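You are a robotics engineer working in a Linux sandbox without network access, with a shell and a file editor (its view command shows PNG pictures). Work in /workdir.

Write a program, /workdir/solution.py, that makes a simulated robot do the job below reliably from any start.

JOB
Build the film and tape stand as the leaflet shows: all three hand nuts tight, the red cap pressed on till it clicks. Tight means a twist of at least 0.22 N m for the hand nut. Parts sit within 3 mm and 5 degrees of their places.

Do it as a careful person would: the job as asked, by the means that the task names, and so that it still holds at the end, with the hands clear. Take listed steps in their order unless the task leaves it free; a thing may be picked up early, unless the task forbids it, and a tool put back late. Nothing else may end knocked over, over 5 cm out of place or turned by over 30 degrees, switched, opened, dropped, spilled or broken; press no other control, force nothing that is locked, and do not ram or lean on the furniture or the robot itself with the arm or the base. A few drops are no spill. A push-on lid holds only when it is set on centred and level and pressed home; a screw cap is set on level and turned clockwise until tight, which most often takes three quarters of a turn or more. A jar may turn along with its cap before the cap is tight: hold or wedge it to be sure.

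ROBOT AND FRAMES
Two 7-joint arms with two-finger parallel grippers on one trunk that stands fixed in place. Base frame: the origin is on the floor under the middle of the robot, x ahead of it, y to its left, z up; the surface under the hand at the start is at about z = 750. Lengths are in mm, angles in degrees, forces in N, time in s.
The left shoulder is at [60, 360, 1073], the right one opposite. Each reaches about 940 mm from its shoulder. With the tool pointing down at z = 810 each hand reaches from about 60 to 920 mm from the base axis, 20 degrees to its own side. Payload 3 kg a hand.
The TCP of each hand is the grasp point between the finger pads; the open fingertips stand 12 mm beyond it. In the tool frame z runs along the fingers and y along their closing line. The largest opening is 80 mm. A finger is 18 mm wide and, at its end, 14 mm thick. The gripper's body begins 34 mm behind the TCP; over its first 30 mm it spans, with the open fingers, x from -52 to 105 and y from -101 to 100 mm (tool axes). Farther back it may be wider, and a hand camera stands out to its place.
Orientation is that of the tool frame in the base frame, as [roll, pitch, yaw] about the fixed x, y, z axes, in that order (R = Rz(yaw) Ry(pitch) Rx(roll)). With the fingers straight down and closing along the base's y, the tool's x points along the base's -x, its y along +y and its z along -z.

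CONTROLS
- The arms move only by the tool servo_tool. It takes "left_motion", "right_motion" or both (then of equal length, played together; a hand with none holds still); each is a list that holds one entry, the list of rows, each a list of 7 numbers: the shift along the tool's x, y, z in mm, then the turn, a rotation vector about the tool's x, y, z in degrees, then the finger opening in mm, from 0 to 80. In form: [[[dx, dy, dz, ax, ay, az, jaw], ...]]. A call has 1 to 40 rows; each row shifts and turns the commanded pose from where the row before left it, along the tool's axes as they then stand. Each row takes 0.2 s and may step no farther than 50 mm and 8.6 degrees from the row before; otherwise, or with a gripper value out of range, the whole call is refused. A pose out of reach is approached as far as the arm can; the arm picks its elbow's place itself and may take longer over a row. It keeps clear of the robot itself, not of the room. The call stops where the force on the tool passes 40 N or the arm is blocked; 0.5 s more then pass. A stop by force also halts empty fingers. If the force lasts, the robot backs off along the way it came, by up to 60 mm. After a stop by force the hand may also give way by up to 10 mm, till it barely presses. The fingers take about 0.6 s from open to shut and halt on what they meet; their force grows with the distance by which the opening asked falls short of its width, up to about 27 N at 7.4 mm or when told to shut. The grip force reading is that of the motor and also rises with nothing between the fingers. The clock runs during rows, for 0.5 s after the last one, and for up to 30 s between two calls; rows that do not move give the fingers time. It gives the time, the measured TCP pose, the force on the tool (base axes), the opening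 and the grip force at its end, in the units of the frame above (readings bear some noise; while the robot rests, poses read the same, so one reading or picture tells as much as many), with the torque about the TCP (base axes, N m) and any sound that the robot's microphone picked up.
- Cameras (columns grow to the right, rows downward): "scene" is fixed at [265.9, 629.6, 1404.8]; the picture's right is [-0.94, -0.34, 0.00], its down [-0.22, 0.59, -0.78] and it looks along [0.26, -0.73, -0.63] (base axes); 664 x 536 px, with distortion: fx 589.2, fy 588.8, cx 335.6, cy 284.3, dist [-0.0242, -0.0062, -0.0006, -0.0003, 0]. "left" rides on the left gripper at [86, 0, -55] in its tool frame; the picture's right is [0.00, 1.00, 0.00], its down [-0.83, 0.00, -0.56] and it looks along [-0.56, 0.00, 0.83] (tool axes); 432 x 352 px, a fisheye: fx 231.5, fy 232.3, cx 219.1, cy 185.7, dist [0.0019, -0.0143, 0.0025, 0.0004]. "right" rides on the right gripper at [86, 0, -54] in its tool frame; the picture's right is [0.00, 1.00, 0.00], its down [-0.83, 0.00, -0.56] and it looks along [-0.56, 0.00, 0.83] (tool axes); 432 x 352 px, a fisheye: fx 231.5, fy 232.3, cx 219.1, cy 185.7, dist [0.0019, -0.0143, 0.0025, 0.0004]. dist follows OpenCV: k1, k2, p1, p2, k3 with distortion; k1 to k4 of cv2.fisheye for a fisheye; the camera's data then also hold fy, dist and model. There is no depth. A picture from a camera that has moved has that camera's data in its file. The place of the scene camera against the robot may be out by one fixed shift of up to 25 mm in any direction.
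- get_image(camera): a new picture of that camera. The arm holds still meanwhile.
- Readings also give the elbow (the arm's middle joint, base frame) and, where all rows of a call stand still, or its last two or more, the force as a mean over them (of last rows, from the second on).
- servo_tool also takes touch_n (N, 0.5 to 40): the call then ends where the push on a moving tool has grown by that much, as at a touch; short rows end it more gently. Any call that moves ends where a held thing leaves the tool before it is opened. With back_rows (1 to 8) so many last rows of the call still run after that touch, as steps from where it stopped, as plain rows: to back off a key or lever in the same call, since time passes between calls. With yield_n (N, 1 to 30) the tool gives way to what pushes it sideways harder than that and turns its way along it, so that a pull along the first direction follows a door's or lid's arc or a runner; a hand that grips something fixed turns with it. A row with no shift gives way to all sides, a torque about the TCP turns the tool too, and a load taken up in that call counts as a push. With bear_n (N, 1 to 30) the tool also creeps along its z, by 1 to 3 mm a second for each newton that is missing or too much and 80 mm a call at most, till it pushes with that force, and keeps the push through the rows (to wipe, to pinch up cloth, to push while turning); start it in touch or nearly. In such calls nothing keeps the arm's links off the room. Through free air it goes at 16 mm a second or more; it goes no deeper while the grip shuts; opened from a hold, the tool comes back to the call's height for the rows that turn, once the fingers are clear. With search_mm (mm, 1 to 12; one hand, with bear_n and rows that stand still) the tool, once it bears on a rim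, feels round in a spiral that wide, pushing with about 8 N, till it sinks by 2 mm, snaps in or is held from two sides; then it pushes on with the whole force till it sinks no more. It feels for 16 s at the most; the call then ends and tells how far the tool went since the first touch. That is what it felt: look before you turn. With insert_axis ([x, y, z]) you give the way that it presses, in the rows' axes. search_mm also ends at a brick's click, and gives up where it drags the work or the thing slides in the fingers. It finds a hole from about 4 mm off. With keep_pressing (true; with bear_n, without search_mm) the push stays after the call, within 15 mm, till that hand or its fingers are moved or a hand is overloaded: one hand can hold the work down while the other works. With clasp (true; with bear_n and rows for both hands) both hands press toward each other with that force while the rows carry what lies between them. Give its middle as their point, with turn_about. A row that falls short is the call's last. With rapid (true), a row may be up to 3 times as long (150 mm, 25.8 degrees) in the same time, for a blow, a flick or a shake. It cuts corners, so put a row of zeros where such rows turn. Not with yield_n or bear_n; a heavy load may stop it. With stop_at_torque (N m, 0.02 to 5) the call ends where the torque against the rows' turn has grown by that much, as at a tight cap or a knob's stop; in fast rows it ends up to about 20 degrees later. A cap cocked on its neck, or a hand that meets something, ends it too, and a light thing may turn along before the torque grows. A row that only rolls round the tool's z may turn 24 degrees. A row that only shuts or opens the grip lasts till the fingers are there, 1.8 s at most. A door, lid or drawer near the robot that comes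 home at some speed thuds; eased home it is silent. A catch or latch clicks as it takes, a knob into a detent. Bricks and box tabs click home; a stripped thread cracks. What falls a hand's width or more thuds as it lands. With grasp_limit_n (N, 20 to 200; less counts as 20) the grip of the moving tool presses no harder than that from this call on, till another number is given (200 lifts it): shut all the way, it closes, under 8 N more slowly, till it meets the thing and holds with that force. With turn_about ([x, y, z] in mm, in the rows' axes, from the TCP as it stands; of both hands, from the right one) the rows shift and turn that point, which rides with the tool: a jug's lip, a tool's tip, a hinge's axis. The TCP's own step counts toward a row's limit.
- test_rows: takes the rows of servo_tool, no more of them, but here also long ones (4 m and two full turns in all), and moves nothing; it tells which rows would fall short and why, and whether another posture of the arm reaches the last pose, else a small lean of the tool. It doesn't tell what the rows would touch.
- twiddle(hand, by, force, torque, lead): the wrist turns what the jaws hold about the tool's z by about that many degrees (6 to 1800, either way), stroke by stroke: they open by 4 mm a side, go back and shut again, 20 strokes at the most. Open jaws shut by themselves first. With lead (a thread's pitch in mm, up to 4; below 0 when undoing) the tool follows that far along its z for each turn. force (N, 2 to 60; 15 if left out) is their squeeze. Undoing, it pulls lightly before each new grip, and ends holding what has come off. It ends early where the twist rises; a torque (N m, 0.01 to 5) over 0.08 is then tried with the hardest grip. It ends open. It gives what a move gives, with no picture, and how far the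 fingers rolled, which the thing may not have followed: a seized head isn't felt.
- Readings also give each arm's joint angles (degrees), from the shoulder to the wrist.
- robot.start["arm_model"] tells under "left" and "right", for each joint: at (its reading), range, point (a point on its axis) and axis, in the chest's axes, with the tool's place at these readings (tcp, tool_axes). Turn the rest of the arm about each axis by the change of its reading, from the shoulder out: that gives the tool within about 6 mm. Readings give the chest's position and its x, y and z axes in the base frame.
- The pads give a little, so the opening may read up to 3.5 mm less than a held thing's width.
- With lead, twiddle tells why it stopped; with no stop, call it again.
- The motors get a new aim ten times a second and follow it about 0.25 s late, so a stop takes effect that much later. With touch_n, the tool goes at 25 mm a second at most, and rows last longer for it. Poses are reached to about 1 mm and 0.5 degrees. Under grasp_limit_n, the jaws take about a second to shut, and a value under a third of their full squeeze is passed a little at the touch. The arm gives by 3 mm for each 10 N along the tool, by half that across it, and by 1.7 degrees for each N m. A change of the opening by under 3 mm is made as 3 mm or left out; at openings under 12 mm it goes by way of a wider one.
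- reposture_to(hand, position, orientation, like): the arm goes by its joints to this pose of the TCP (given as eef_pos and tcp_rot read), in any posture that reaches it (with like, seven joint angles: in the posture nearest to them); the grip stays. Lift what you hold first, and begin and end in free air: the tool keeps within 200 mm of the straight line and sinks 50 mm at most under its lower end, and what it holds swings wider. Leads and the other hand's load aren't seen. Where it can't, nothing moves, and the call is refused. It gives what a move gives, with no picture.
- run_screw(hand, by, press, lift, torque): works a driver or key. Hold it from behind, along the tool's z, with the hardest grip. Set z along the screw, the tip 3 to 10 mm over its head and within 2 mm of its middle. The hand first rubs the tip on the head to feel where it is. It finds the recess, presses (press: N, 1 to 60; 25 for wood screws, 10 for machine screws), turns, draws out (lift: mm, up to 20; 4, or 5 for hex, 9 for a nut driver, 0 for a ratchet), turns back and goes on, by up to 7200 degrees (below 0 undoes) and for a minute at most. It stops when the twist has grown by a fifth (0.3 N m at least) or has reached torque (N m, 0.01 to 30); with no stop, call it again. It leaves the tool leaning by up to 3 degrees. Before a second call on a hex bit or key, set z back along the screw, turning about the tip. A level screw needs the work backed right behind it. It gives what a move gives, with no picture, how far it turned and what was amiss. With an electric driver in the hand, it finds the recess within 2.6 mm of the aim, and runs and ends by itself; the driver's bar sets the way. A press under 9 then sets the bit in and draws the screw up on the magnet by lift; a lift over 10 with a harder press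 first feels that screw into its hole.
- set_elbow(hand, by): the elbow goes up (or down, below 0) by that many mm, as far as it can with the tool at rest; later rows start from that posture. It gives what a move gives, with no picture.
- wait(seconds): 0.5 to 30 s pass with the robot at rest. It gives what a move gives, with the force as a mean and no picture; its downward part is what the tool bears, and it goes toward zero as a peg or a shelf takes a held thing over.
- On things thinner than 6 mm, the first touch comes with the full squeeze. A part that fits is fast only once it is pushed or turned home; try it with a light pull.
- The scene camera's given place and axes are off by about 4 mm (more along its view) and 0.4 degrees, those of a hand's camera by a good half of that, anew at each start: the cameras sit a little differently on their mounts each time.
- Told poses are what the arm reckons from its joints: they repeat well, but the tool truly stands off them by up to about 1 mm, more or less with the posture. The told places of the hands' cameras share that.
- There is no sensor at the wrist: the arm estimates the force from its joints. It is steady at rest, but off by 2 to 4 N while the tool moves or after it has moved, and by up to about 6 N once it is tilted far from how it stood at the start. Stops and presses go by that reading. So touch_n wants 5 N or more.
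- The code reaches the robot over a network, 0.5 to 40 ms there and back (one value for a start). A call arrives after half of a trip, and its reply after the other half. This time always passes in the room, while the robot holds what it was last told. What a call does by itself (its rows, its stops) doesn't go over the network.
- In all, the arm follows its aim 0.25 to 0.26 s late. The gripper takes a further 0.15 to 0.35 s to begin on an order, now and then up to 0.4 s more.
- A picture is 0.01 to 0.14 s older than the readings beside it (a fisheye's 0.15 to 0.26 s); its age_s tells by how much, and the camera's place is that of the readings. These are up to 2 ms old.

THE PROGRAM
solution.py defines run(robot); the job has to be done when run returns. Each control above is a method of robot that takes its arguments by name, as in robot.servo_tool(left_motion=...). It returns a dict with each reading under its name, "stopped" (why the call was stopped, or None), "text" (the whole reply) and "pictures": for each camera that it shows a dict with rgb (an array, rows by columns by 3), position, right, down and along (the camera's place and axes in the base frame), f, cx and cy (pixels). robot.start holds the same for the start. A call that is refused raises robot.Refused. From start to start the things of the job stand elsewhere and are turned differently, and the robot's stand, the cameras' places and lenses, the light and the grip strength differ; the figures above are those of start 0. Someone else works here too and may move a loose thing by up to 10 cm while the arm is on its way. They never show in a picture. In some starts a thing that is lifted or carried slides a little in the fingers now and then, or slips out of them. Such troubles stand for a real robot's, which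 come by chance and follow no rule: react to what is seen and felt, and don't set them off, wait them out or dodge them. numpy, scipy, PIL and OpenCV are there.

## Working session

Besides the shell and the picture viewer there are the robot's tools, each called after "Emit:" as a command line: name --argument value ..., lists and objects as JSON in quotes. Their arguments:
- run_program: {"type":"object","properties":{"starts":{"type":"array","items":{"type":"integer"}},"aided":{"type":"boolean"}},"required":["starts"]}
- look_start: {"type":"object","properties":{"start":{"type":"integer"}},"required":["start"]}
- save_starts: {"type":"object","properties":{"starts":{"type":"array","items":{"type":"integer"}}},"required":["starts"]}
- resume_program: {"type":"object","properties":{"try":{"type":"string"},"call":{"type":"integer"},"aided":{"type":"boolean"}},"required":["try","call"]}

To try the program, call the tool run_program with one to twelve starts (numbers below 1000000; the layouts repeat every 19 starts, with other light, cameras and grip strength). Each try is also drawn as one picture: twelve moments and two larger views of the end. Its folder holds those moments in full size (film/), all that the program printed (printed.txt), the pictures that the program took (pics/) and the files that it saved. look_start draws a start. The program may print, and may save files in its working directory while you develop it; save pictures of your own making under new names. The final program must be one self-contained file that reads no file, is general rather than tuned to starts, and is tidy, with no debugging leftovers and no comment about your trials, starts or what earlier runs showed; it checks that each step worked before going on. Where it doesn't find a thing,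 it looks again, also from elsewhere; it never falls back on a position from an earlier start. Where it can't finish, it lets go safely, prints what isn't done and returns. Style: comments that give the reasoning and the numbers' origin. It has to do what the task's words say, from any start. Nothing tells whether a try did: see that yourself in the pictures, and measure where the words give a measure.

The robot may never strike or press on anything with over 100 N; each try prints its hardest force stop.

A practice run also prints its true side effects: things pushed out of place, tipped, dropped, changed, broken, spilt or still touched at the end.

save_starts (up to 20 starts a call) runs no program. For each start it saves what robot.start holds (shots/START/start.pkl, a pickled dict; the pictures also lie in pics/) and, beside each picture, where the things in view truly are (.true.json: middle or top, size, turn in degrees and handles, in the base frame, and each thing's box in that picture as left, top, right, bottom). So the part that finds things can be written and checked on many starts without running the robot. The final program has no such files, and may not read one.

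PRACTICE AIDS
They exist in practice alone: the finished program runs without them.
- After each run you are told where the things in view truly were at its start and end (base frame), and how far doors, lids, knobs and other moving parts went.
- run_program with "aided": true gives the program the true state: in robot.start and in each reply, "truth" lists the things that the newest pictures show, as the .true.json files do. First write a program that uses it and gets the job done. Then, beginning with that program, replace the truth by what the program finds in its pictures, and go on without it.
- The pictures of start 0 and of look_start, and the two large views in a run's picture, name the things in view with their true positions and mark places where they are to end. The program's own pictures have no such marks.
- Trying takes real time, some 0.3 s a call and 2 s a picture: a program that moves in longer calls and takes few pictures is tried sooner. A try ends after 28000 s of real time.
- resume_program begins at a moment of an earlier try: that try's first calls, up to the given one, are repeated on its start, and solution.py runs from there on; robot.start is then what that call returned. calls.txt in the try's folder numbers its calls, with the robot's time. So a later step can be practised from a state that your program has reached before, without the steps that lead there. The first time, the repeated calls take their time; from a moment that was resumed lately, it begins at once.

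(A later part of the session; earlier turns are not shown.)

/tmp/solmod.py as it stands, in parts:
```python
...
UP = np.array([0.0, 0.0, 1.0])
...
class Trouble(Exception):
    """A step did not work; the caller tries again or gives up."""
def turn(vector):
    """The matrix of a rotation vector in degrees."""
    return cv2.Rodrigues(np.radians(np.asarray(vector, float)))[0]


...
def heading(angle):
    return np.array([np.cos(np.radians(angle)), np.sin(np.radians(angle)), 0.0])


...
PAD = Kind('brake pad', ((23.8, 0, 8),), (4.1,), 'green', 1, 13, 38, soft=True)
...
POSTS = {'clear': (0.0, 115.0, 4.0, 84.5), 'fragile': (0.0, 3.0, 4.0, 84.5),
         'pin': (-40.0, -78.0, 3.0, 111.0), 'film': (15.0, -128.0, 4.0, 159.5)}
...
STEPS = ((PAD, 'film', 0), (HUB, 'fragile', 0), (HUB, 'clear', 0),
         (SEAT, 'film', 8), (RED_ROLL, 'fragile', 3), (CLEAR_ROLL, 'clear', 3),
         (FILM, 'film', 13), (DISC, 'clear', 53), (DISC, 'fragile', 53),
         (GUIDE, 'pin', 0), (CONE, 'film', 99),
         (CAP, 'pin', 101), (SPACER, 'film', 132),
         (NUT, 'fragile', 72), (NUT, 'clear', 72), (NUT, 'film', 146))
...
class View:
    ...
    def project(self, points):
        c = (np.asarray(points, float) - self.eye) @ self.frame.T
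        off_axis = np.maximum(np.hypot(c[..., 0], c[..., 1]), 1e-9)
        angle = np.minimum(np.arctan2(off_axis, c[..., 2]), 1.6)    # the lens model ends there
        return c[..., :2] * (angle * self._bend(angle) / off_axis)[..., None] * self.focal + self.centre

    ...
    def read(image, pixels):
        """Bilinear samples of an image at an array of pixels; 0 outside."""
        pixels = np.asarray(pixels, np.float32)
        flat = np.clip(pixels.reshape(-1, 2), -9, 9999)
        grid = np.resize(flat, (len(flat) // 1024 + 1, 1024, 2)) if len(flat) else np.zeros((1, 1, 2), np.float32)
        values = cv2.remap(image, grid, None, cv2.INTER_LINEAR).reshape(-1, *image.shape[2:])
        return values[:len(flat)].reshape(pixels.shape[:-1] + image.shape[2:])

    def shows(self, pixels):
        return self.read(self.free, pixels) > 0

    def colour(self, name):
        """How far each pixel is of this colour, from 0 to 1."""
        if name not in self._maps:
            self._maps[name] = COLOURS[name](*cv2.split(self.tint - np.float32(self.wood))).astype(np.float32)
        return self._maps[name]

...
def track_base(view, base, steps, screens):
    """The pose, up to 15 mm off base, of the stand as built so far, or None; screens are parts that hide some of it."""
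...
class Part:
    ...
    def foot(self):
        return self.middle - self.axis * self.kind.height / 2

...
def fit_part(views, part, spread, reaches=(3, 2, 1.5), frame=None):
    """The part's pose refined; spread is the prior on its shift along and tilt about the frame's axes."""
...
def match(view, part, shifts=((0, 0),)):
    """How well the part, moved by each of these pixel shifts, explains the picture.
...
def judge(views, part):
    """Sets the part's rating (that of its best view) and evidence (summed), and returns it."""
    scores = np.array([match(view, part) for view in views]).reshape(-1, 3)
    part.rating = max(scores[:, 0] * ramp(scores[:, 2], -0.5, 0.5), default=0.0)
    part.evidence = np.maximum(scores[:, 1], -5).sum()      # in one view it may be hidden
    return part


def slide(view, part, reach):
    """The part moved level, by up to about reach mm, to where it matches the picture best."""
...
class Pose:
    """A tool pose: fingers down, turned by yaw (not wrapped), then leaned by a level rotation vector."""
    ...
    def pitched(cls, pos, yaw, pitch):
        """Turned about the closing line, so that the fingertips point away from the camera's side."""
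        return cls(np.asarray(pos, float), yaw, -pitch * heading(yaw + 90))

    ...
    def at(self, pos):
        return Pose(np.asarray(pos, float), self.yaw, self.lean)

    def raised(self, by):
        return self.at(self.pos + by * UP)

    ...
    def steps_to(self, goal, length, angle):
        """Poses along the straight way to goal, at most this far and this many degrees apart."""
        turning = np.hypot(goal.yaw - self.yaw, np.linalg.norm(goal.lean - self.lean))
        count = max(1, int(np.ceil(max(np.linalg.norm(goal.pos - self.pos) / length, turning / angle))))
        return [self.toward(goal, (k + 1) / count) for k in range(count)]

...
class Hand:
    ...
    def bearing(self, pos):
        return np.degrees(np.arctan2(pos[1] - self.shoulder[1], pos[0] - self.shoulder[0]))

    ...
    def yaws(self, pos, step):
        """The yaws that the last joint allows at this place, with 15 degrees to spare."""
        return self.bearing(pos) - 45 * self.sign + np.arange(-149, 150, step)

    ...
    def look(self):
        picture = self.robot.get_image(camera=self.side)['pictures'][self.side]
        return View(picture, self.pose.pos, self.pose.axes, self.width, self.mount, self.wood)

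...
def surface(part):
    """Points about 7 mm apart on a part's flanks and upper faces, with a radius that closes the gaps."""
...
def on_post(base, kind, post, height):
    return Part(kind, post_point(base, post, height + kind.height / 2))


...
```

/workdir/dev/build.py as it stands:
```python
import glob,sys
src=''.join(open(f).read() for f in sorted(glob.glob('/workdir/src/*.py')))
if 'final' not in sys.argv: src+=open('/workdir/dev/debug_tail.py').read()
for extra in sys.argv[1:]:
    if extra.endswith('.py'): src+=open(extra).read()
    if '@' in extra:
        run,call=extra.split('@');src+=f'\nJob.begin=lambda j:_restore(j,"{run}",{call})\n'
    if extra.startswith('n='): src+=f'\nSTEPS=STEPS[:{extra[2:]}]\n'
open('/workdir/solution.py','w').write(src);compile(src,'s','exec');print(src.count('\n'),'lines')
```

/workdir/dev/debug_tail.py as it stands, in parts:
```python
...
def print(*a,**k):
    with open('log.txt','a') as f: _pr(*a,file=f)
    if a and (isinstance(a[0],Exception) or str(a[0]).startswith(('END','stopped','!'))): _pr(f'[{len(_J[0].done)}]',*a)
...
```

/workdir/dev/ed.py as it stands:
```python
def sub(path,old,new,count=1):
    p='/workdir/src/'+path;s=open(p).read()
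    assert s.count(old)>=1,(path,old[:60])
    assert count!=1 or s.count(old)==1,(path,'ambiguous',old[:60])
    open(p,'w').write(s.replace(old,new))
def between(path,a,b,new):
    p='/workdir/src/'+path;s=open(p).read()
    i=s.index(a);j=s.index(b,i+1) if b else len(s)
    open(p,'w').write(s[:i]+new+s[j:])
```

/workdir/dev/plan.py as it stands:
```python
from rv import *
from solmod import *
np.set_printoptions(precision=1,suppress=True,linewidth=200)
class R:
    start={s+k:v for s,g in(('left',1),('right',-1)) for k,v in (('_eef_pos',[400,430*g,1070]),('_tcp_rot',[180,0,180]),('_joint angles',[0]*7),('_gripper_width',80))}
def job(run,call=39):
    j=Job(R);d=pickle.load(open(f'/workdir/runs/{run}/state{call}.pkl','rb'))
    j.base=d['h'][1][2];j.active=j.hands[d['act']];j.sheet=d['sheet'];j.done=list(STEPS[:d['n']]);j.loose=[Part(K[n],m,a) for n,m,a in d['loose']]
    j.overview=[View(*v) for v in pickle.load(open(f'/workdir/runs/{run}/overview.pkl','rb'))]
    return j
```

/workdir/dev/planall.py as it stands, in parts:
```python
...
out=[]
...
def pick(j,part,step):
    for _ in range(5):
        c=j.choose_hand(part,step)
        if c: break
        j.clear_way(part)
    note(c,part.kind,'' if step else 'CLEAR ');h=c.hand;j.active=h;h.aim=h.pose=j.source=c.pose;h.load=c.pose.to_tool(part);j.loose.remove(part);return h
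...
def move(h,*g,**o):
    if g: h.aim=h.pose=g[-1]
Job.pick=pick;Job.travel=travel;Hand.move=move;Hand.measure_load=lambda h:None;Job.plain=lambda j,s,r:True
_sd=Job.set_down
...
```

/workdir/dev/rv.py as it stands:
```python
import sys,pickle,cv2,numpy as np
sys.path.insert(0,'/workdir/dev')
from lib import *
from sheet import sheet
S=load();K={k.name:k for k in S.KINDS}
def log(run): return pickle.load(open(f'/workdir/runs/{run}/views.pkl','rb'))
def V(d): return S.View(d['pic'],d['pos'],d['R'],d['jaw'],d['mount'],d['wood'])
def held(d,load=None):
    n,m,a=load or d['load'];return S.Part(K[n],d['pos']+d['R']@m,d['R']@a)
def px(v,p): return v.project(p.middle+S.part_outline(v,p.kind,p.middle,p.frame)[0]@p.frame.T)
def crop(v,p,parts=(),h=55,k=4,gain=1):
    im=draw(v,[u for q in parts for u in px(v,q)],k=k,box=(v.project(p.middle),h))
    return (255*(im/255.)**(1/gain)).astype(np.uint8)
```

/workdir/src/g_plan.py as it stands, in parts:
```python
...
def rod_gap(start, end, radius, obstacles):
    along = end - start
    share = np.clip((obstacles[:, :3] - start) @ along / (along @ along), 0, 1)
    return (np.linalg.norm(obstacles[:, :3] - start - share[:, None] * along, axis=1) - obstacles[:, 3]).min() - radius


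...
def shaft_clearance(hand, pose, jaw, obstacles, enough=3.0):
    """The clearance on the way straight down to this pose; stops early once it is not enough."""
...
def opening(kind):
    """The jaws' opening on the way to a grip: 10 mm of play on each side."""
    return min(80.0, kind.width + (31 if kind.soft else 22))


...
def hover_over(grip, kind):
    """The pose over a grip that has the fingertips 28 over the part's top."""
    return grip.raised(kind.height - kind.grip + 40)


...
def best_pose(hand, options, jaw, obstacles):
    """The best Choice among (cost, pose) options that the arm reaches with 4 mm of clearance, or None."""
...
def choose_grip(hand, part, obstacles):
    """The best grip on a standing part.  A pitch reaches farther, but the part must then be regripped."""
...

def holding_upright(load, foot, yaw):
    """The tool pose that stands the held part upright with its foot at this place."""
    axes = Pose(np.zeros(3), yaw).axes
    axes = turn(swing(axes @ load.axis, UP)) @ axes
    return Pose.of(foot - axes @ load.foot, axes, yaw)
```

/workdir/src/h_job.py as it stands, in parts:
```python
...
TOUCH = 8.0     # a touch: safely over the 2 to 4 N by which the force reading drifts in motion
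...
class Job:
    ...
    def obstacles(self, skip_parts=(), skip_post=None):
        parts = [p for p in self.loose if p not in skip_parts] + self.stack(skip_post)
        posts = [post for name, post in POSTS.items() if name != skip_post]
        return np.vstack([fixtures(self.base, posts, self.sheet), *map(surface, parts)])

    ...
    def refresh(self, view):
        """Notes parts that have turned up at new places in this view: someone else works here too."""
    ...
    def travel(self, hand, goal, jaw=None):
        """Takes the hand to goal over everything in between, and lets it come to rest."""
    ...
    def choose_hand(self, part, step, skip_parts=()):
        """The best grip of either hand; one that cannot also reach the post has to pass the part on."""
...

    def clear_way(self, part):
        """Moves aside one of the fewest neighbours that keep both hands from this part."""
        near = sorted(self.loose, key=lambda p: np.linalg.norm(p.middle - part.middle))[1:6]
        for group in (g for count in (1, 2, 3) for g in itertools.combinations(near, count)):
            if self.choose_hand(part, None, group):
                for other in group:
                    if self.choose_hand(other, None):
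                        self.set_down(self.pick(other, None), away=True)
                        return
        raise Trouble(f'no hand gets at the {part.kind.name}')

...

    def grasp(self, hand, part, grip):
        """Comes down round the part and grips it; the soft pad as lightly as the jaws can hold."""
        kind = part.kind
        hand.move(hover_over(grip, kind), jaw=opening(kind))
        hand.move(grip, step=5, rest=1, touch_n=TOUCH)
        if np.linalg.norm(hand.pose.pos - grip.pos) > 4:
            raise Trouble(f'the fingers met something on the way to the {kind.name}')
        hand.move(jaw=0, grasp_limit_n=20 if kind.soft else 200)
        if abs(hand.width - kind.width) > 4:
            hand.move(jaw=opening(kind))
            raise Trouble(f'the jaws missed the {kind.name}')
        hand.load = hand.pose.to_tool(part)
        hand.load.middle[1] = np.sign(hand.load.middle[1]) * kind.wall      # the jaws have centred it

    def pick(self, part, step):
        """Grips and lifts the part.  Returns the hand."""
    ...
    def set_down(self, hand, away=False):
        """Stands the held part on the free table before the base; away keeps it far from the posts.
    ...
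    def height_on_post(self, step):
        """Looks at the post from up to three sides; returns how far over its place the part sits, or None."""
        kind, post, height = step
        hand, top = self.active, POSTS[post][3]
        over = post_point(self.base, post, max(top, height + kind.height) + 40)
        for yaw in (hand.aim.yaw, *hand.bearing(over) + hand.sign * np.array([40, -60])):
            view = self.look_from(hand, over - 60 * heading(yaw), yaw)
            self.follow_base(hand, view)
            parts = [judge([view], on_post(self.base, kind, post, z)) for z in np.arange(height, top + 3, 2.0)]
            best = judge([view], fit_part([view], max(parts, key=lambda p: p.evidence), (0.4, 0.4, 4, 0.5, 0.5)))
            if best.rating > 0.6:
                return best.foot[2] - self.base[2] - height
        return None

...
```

View /workdir/pics/v.png

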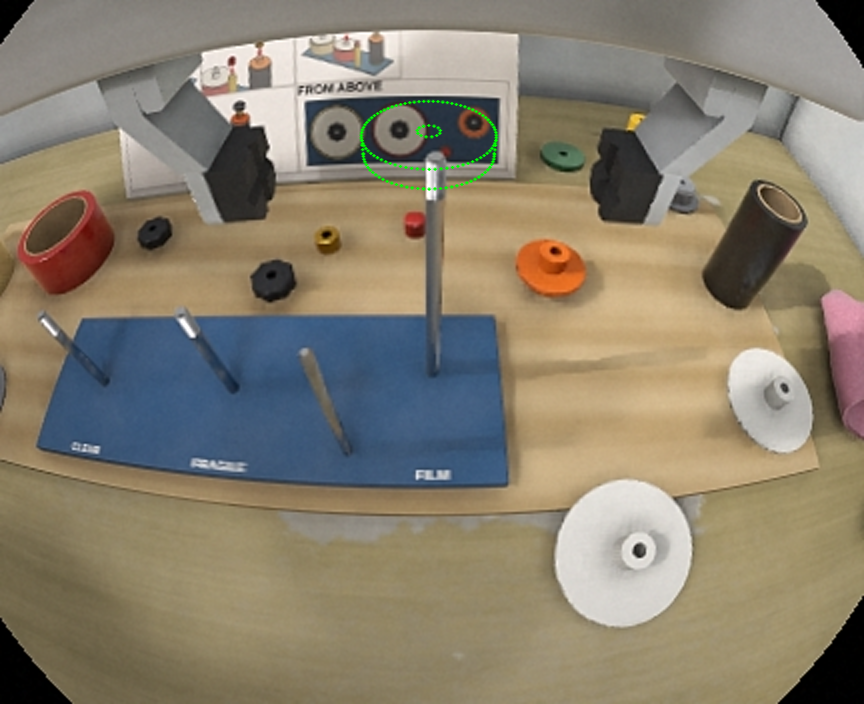

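```bash
cd /workdir && cat > /tmp/fp.py <<'E'
from plan import *
L=log('025_start45');d=L[28];v=V(d);b=track_base(v,d['base'],[],[]);print(b,d['base'])
for kind,post,h in STEPS:
    if post!='film': continue
    parts=[judge([v],on_post(b,kind,'film',z)) for z in np.arange(0,162.5,2.0)]
    best=judge([v],fit_part([v],max(parts,key=lambda p:p.evidence),(0.4,0.4,4,0.5,0.5)))
    print(kind.name,best.foot,best.rating,best.evidence,match(v,best))
print(d['pos'],v.eye)
E
dev/py /tmp/fp.py; sed -n 14,22p runs/025_start45/log.txt | cut -c1-200
```

```text
[623.2   9.6 766.   -0.1] [622.2  12.3 766.1  -0.4]
brake pad [ 638.  -118.5  928.9] 0.604207509468563 13.780636306661698 (array([0.6]), array([13.8]), array([1.]))
film seat [ 638.  -118.5  765.3] 0.07002051266308709 -5.0 (array([0.1]), array([-71.]), array([1.]))
black film roll [ 638.  -118.5  765. ] 0.06114160239267949 -5.0 (array([0.1]), array([-91.8]), array([1.]))
film cone [ 638.  -118.5  768.2] 0.08003154548926475 -5.0 (array([0.1]), array([-52.1]), array([1.]))
brass spacer [ 638.  -118.5  763.8] 0.15642912169072534 -5.0 (array([0.2]), array([-15.6]), array([1.]))
hand nut [ 638.  -118.5  767.6] 0.1356298206051375 -5.0 (array([0.1]), array([-33.3]), array([1.]))
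[ 577.5 -117.   964.7] [ 491.9 -114.9 1022.4]
    l t=106 c64 jaw [ 602.2  351.8 1011.2] y-0 F[ 1.   0.8 -0.5] w80.0 g0.1  
  base v28 [623.2   9.6 766.   -0.1] 
RISE 162.9
    l t=115 c70 touch [ 639.1 -119.   941.6] y-0 F[ 0.3  0.5 -0.2] w69.0 g0.0  
    l t=118 c71 jaw [ 639.  -119.   941.6] y-0 F[ 0.2  0.5 -0.2] w0.0 g12.4  
    l t=119 c72 jaw [ 639.1 -119.   941.6] y-0 F[ 0.3  0.5 -0.2] w69.4 g0.1  
the jaws missed the brake pad
    l t=120 c73 jaw [ 639.  -119.   941.7] y-0 F[ 0.3  0.5 -0.2] w69.4 g0.0  
    l t=122 c74 jaw [ 639.  -119.   941.6] y-0 F[ 0.2  0.5 -0.2] w69.4 g0.0  
```

```bash
cd /workdir && ls runs | tr '\n' ' '; cat > /tmp/fp.py <<'E'
from plan import *
import re
def inside(v,p):
    pts=surface(p)[:,:3]; pts=p.middle+0.85*(pts-p.middle); u=v.project(pts); s=v.shows(u)
    return v.read(v.colour(p.kind.colour),u)[s].mean()
def best(v,b,step):
    kind,post,h=step
    parts=[judge([v],on_post(b,kind,post,z)) for z in np.arange(h,POSTS[post][3]+3,2.0)]
    p=judge([v],fit_part([v],max(parts,key=lambda p:p.evidence),(0.4,0.4,4,0.5,0.5)));return f'{kind.name.split()[-1]}:{p.foot[2]-b[2]-h:.0f}/{p.rating:.2f}/{inside(v,p):.2f}'
for run in sys.argv[1:]:
    L=log(run);t=open(f'/workdir/runs/{run}/log.txt').read()
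    for m in re.finditer(r'base v(\d+) \[([^\]]*)\].*\nRISE',t):
        d=L[int(m[1])];v=V(d);b=np.array(m[2].split(),float);n=d['done'];st=STEPS[n]
        nx=[s for s in STEPS[n+1:] if s[1]==st[1]][:1]
        print(n,best(v,b,st),' NEXT',[best(v,b,s) for s in nx])
E
dev/py /tmp/fp.py 025_start49
```

```text
002_start1 003_start11 004_start11 005_start11 006_start9 007_start9 008_start9 009_start9 010_start9 011_start9 012_start9 013_start19 013_start21 013_start22 013_start24 013_start26 013_start27 013_start32 013_start37 014_start10 015_start10 016_start10 017_start10 018_start10 019_start25 019_start28 019_start29 020_start10 021_start10 022_start10 023_start10 024_start10 025_start38 025_start40 025_start45 025_start49 026_start45 027_start46 028_start46 029_start27 030_start46 0 pad:-2/1.07/0.98  NEXT ['seat:-2/0.31/0.03']
1 hub:0/0.07/0.02  NEXT ['roll:1/0.20/0.00']
1 hub:-1/1.08/1.00  NEXT ['roll:0/0.15/0.00']
2 hub:-1/1.05/1.00  NEXT ['roll:1/0.20/0.00']
3 seat:-1/1.10/1.00  NEXT ['roll:-1/0.22/0.06']
4 roll:-1/0.98/0.38  NEXT ['disc:1/0.38/0.10']
5 roll:-1/0.79/0.47  NEXT ['disc:1/0.31/0.09']
6 roll:-0/0.97/0.69  NEXT ['cone:0/0.35/0.00']
7 disc:0/1.11/0.98  NEXT ['nut:-1/0.12/0.01']
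8 disc:1/1.15/1.00  NEXT ['nut:-1/0.13/0.03']
9 guide:-0/1.22/0.99  NEXT ['cap:-2/0.38/0.00']
10 cone:2/1.01/0.70  NEXT ['spacer:0/0.22/0.09']
11 cap:-1/1.05/0.92  NEXT []
12 spacer:-0/0.84/0.64  NEXT ['nut:-1/0.17/0.03']
13 nut:-1/1.05/0.68  NEXT []
14 nut:-1/1.15/0.92  NEXT []
15 nut:0/1.08/0.74  NEXT []
```

```bash
cd /workdir && cat > /tmp/e1.py <<'E'
from ed import *
sub('g_plan.py','''def holding_upright(''','''def choose_drag(hand, part, obstacles, fixed):
    """A fingertip on a flat part's top and the shift that frees it of the fixed obstacles, or None.

    With the jaws wide open the hand stands 47 to one side, clear of what blocks a centred grip.
    """
    spot = part.middle + UP * part.kind.height / 2 - 0.55 * part.kind.radius * heading(hand.bearing(part.middle))
    options = []
    for pitch, yaw, side in itertools.product((14, 20, -14, -20, -26, -32), hand.yaws(spot, 5.3), (47, -47)):
        pose = Pose.pitched(spot, yaw, pitch)
        options.append((0.2 * abs(pitch), pose.at(spot - pose.axes @ [9 * np.sign(pitch), side, 12])))
    touch = best_pose(hand, options, 80, obstacles)
    drags = []
    for inward, aside in itertools.product((10, 25), (-50, -25, 25, 50)) if touch else ():
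        shift = turn([0, 0, hand.bearing(spot)]) @ [-inward, aside, 0]
        grip = choose_grip(hand, Part(part.kind, part.middle + shift, part.axis), fixed)
        if grip and rod_gap(part.middle, part.middle + shift, part.kind.radius, obstacles) > 6 \\
                and shaft_clearance(hand, touch.pose.at(touch.pose.pos + shift), 80, obstacles) > 4:
            drags.append((grip.cost, touch, shift))
    return min(drags, key=lambda drag: drag[0])[1:] if drags else None


def holding_upright(''')
between('h_job.py','    def clear_way(self, part):','    def grasp(self','''    def make_way(self, part):
        """For a part that no hand can grip: moves one of the fewest neighbours aside, or else draws it nearer."""
        near = sorted(self.loose, key=lambda p: np.linalg.norm(p.middle - part.middle))[1:6]
        hand = min(self.hands, key=lambda hand: np.linalg.norm(hand.shoulder - part.middle))
        fixed = self.obstacles(skip_parts=self.loose)
        for group in (g for count in range(4) for g in itertools.combinations(near, count)):
            drag = part.kind is PAD and choose_drag(hand, part, self.obstacles(skip_parts=(part, *group)), fixed)
            if drag and not group:
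                return self.drag(part, *drag)
            if drag or group and self.choose_hand(part, None, group):
                for other in group:
                    if self.choose_hand(other, None):
                        return self.set_down(self.pick(other, None), away=True)
        raise Trouble(f'no hand gets at the {part.kind.name}')

    def drag(self, part, touch, shift):
        """Slides the rubber pad over the table under a fingertip that presses with about 4 N."""
        hand, planned = touch.hand, part.middle
        self.travel(hand, touch.pose.raised(40), jaw=80)
        self.locate(hand, part, [])
        if np.linalg.norm(part.middle - planned) < 8:
            hand.move(touch.pose.at(touch.pose.pos + part.middle - planned).raised(8), step=8, rest=1)
            hand.move(hand.aim.raised(-13), step=1.5, touch_n=TOUCH - 2)
            pressed = hand.aim.raised(-1.5)
            hand.move(pressed, pressed.at(pressed.pos + shift), step=3, rest=1)
            hand.move(hand.aim.raised(40), step=10)
            part.middle = part.middle + shift

    def locate(self, hand, part, views):
        """Looks at the part below the hand and refits it, also to the last view.  Returns the views used."""
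        kind, before, view = part.kind, part.middle, hand.look()
        self.refresh(view)
        moved = part.middle is not before
        views = [view] + ([] if moved else views[:1])
        # One view tells the height poorly, so the height found before is kept close.
        lean = 1 if kind.radius < 20 else 5
        fit = fit_part(views, slide(view, part, 6), (3, 3, 3 if moved else 1, lean, lean), (5, 3, 2, 1.5))
        if fit.tilt < 3:    # on the board's edge a part leans by 4 degrees or more
            fit = fit_part(views, Part(kind, fit.middle), (3, 3, 1, 0.01, 0.01), (2, 1.5))
        if judge([view], fit).rating < 0.62:
            raise Trouble(f'the {kind.name} is no longer where it was')
        part.middle, part.axis = fit.middle, fit.axis
        return views

    def approach(self, part, step):
        """Brings a hand over the part and looks, until the picture agrees with the planned grip."""
        views = []
        for _ in range(10):
            choice = self.choose_hand(part, step)
            if choice is None:
                self.make_way(part)
                views = []
                continue
            hand, hover = choice.hand, hover_over(choice.pose, part.kind)
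            if views and hand is self.active and len(hand.aim.steps_to(hover, 7, 12)) == 1:
                return hand, choice.pose
            views = views if hand is self.active else []
            self.travel(hand, hover, jaw=opening(part.kind))
            views = self.locate(hand, part, views)
        raise Trouble(f'no steady look at the {part.kind.name}')

''')
sub('h_job.py','''            if best.rating > 0.6:
                return best.foot[2] - self.base[2] - height
''','''            rise = best.foot[2] - self.base[2] - height
            # A part rates 0.8 to 1.2 and a bare post up to 0.4, or 0.6 where the leaflet's print lies behind its tip.
            if best.rating > (0.6 if rise < 3 else 0.75):
                return rise
''')
E
dev/py /tmp/e1.py && python3 - <<'E'
s=open('/workdir/dev/planall.py').read()
s=s.replace('j.clear_way(part)','j.make_way(part)').replace("Job.pick=pick;","def drag(j,p,t,s): out.append(f'DRAG {s.round()} cost{t.cost:.0f} y{t.pose.yaw:.0f} p{np.linalg.norm(t.pose.lean):.0f}');p.middle=p.middle+s\nJob.drag=drag\nJob.pick=pick;")
open('/workdir/dev/planall.py','w').write(s)
E
time dev/py dev/planall.py 7 8 18
```

```text
7 25s CLEAR guide:r(-3,y-3,p0,s48) down[-196. -280.] DRAG [-22. -28.   0.] cost10 y-97 p20 pad:r(54,y28,p14,s14) down[-209.    0.] nut:l(55,y-3,p14,s22) down[-202.    0.] nut:l(89,y-32,p8,s23) down[-202.    0.]
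8 19s CLEAR guide:r(-3,y4,p0,s51) down[-196. -280.] DRAG [ -8. -50.   0.] cost26 y174 p26 DRAG [-10. -25.   0.] cost11 y160 p26 pad:r(74,y158,p26,s2) down[-209.    0.] cap:r(69,y170,p8,s22) down[-194.    0.] spacer:r(15,y145,p0,s66) nut:r(67,y-8,p14,s15) down[-202.    0.]
18 26s DRAG [-10.  25.   0.] cost16 y83 p14 CLEAR guide:r(-3,y4,p0,s151) down[-196. -280.] pad:r(70,y111,p8,s33) down[-209.    0.] cap:r(20,y-3,p0,s56) spacer:r(73,y180,p20,s93) down[-195.    0.] nut:r(39,y136,p0,s192)
real	1m11.630s
user	1m4.818s
sys	0m6.795s
```

```bash
cd /workdir && cat > /tmp/e1.py <<'E'
from ed import *
sub('g_plan.py','''        grip = choose_grip(hand, Part(part.kind, part.middle + shift, part.axis), fixed)
        if grip and rod_gap(part.middle, part.middle + shift, part.kind.radius, obstacles) > 6 \\
                and shaft_clearance(hand, touch.pose.at(touch.pose.pos + shift), 80, obstacles) > 4:
            drags.append((grip.cost, touch, shift))
''','''        moved = Part(part.kind, part.middle + shift, part.axis)
        if rod_gap(part.middle, moved.middle, part.kind.radius, obstacles) > 6 \\
                and shaft_clearance(hand, touch.pose.at(touch.pose.pos + shift), 80, obstacles) > 4:
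            grips = ((0, choose_grip(hand, moved, obstacles)), (25, choose_grip(hand, moved, fixed)))
            drags += [(cost + grip.cost, touch, shift) for cost, grip in grips if grip]
''')
sub('h_job.py','''        for group in (g for count in range(4) for g in itertools.combinations(near, count)):
            drag = part.kind is PAD and choose_drag(''','''        cornered = part.kind is PAD and not choose_grip(hand, part, fixed)
        for group in (g for count in range(4) for g in itertools.combinations(near, count)):
            drag = cornered and choose_drag(''')
E
dev/py /tmp/e1.py; time dev/py dev/planall.py 7 8 18
```

```text
7 24s CLEAR guide:r(-3,y-3,p0,s48) down[-196. -280.] DRAG [-22. -28.   0.] cost10 y-97 p20 pad:r(54,y28,p14,s14) down[-209.    0.] nut:l(55,y-3,p14,s22) down[-202.    0.] nut:l(89,y-32,p8,s23) down[-202.    0.]
8 20s CLEAR guide:r(-3,y4,p0,s51) down[-196. -280.] DRAG [ -8. -50.   0.] cost26 y174 p26 CLEAR roll:r(-8,y4,p0,s104) down[-213. -160.] pad:r(82,y181,p32,s5) down[-209.    0.] cap:r(69,y170,p8,s22) down[-194.    0.] spacer:r(15,y145,p0,s66) nut:r(67,y-8,p14,s15) down[-202.    0.]
18 21s CLEAR roll:r(-5,y-4,p0,s97) down[-213. -280.] cap:r(20,y-3,p0,s56) spacer:r(73,y180,p20,s93) down[-195.    0.] nut:r(39,y136,p0,s192)
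real	1m4.862s
user	0m59.174s
sys	0m5.659s
```

```bash
cd /workdir && python3 dev/build.py
```

```text
1655 lines
```

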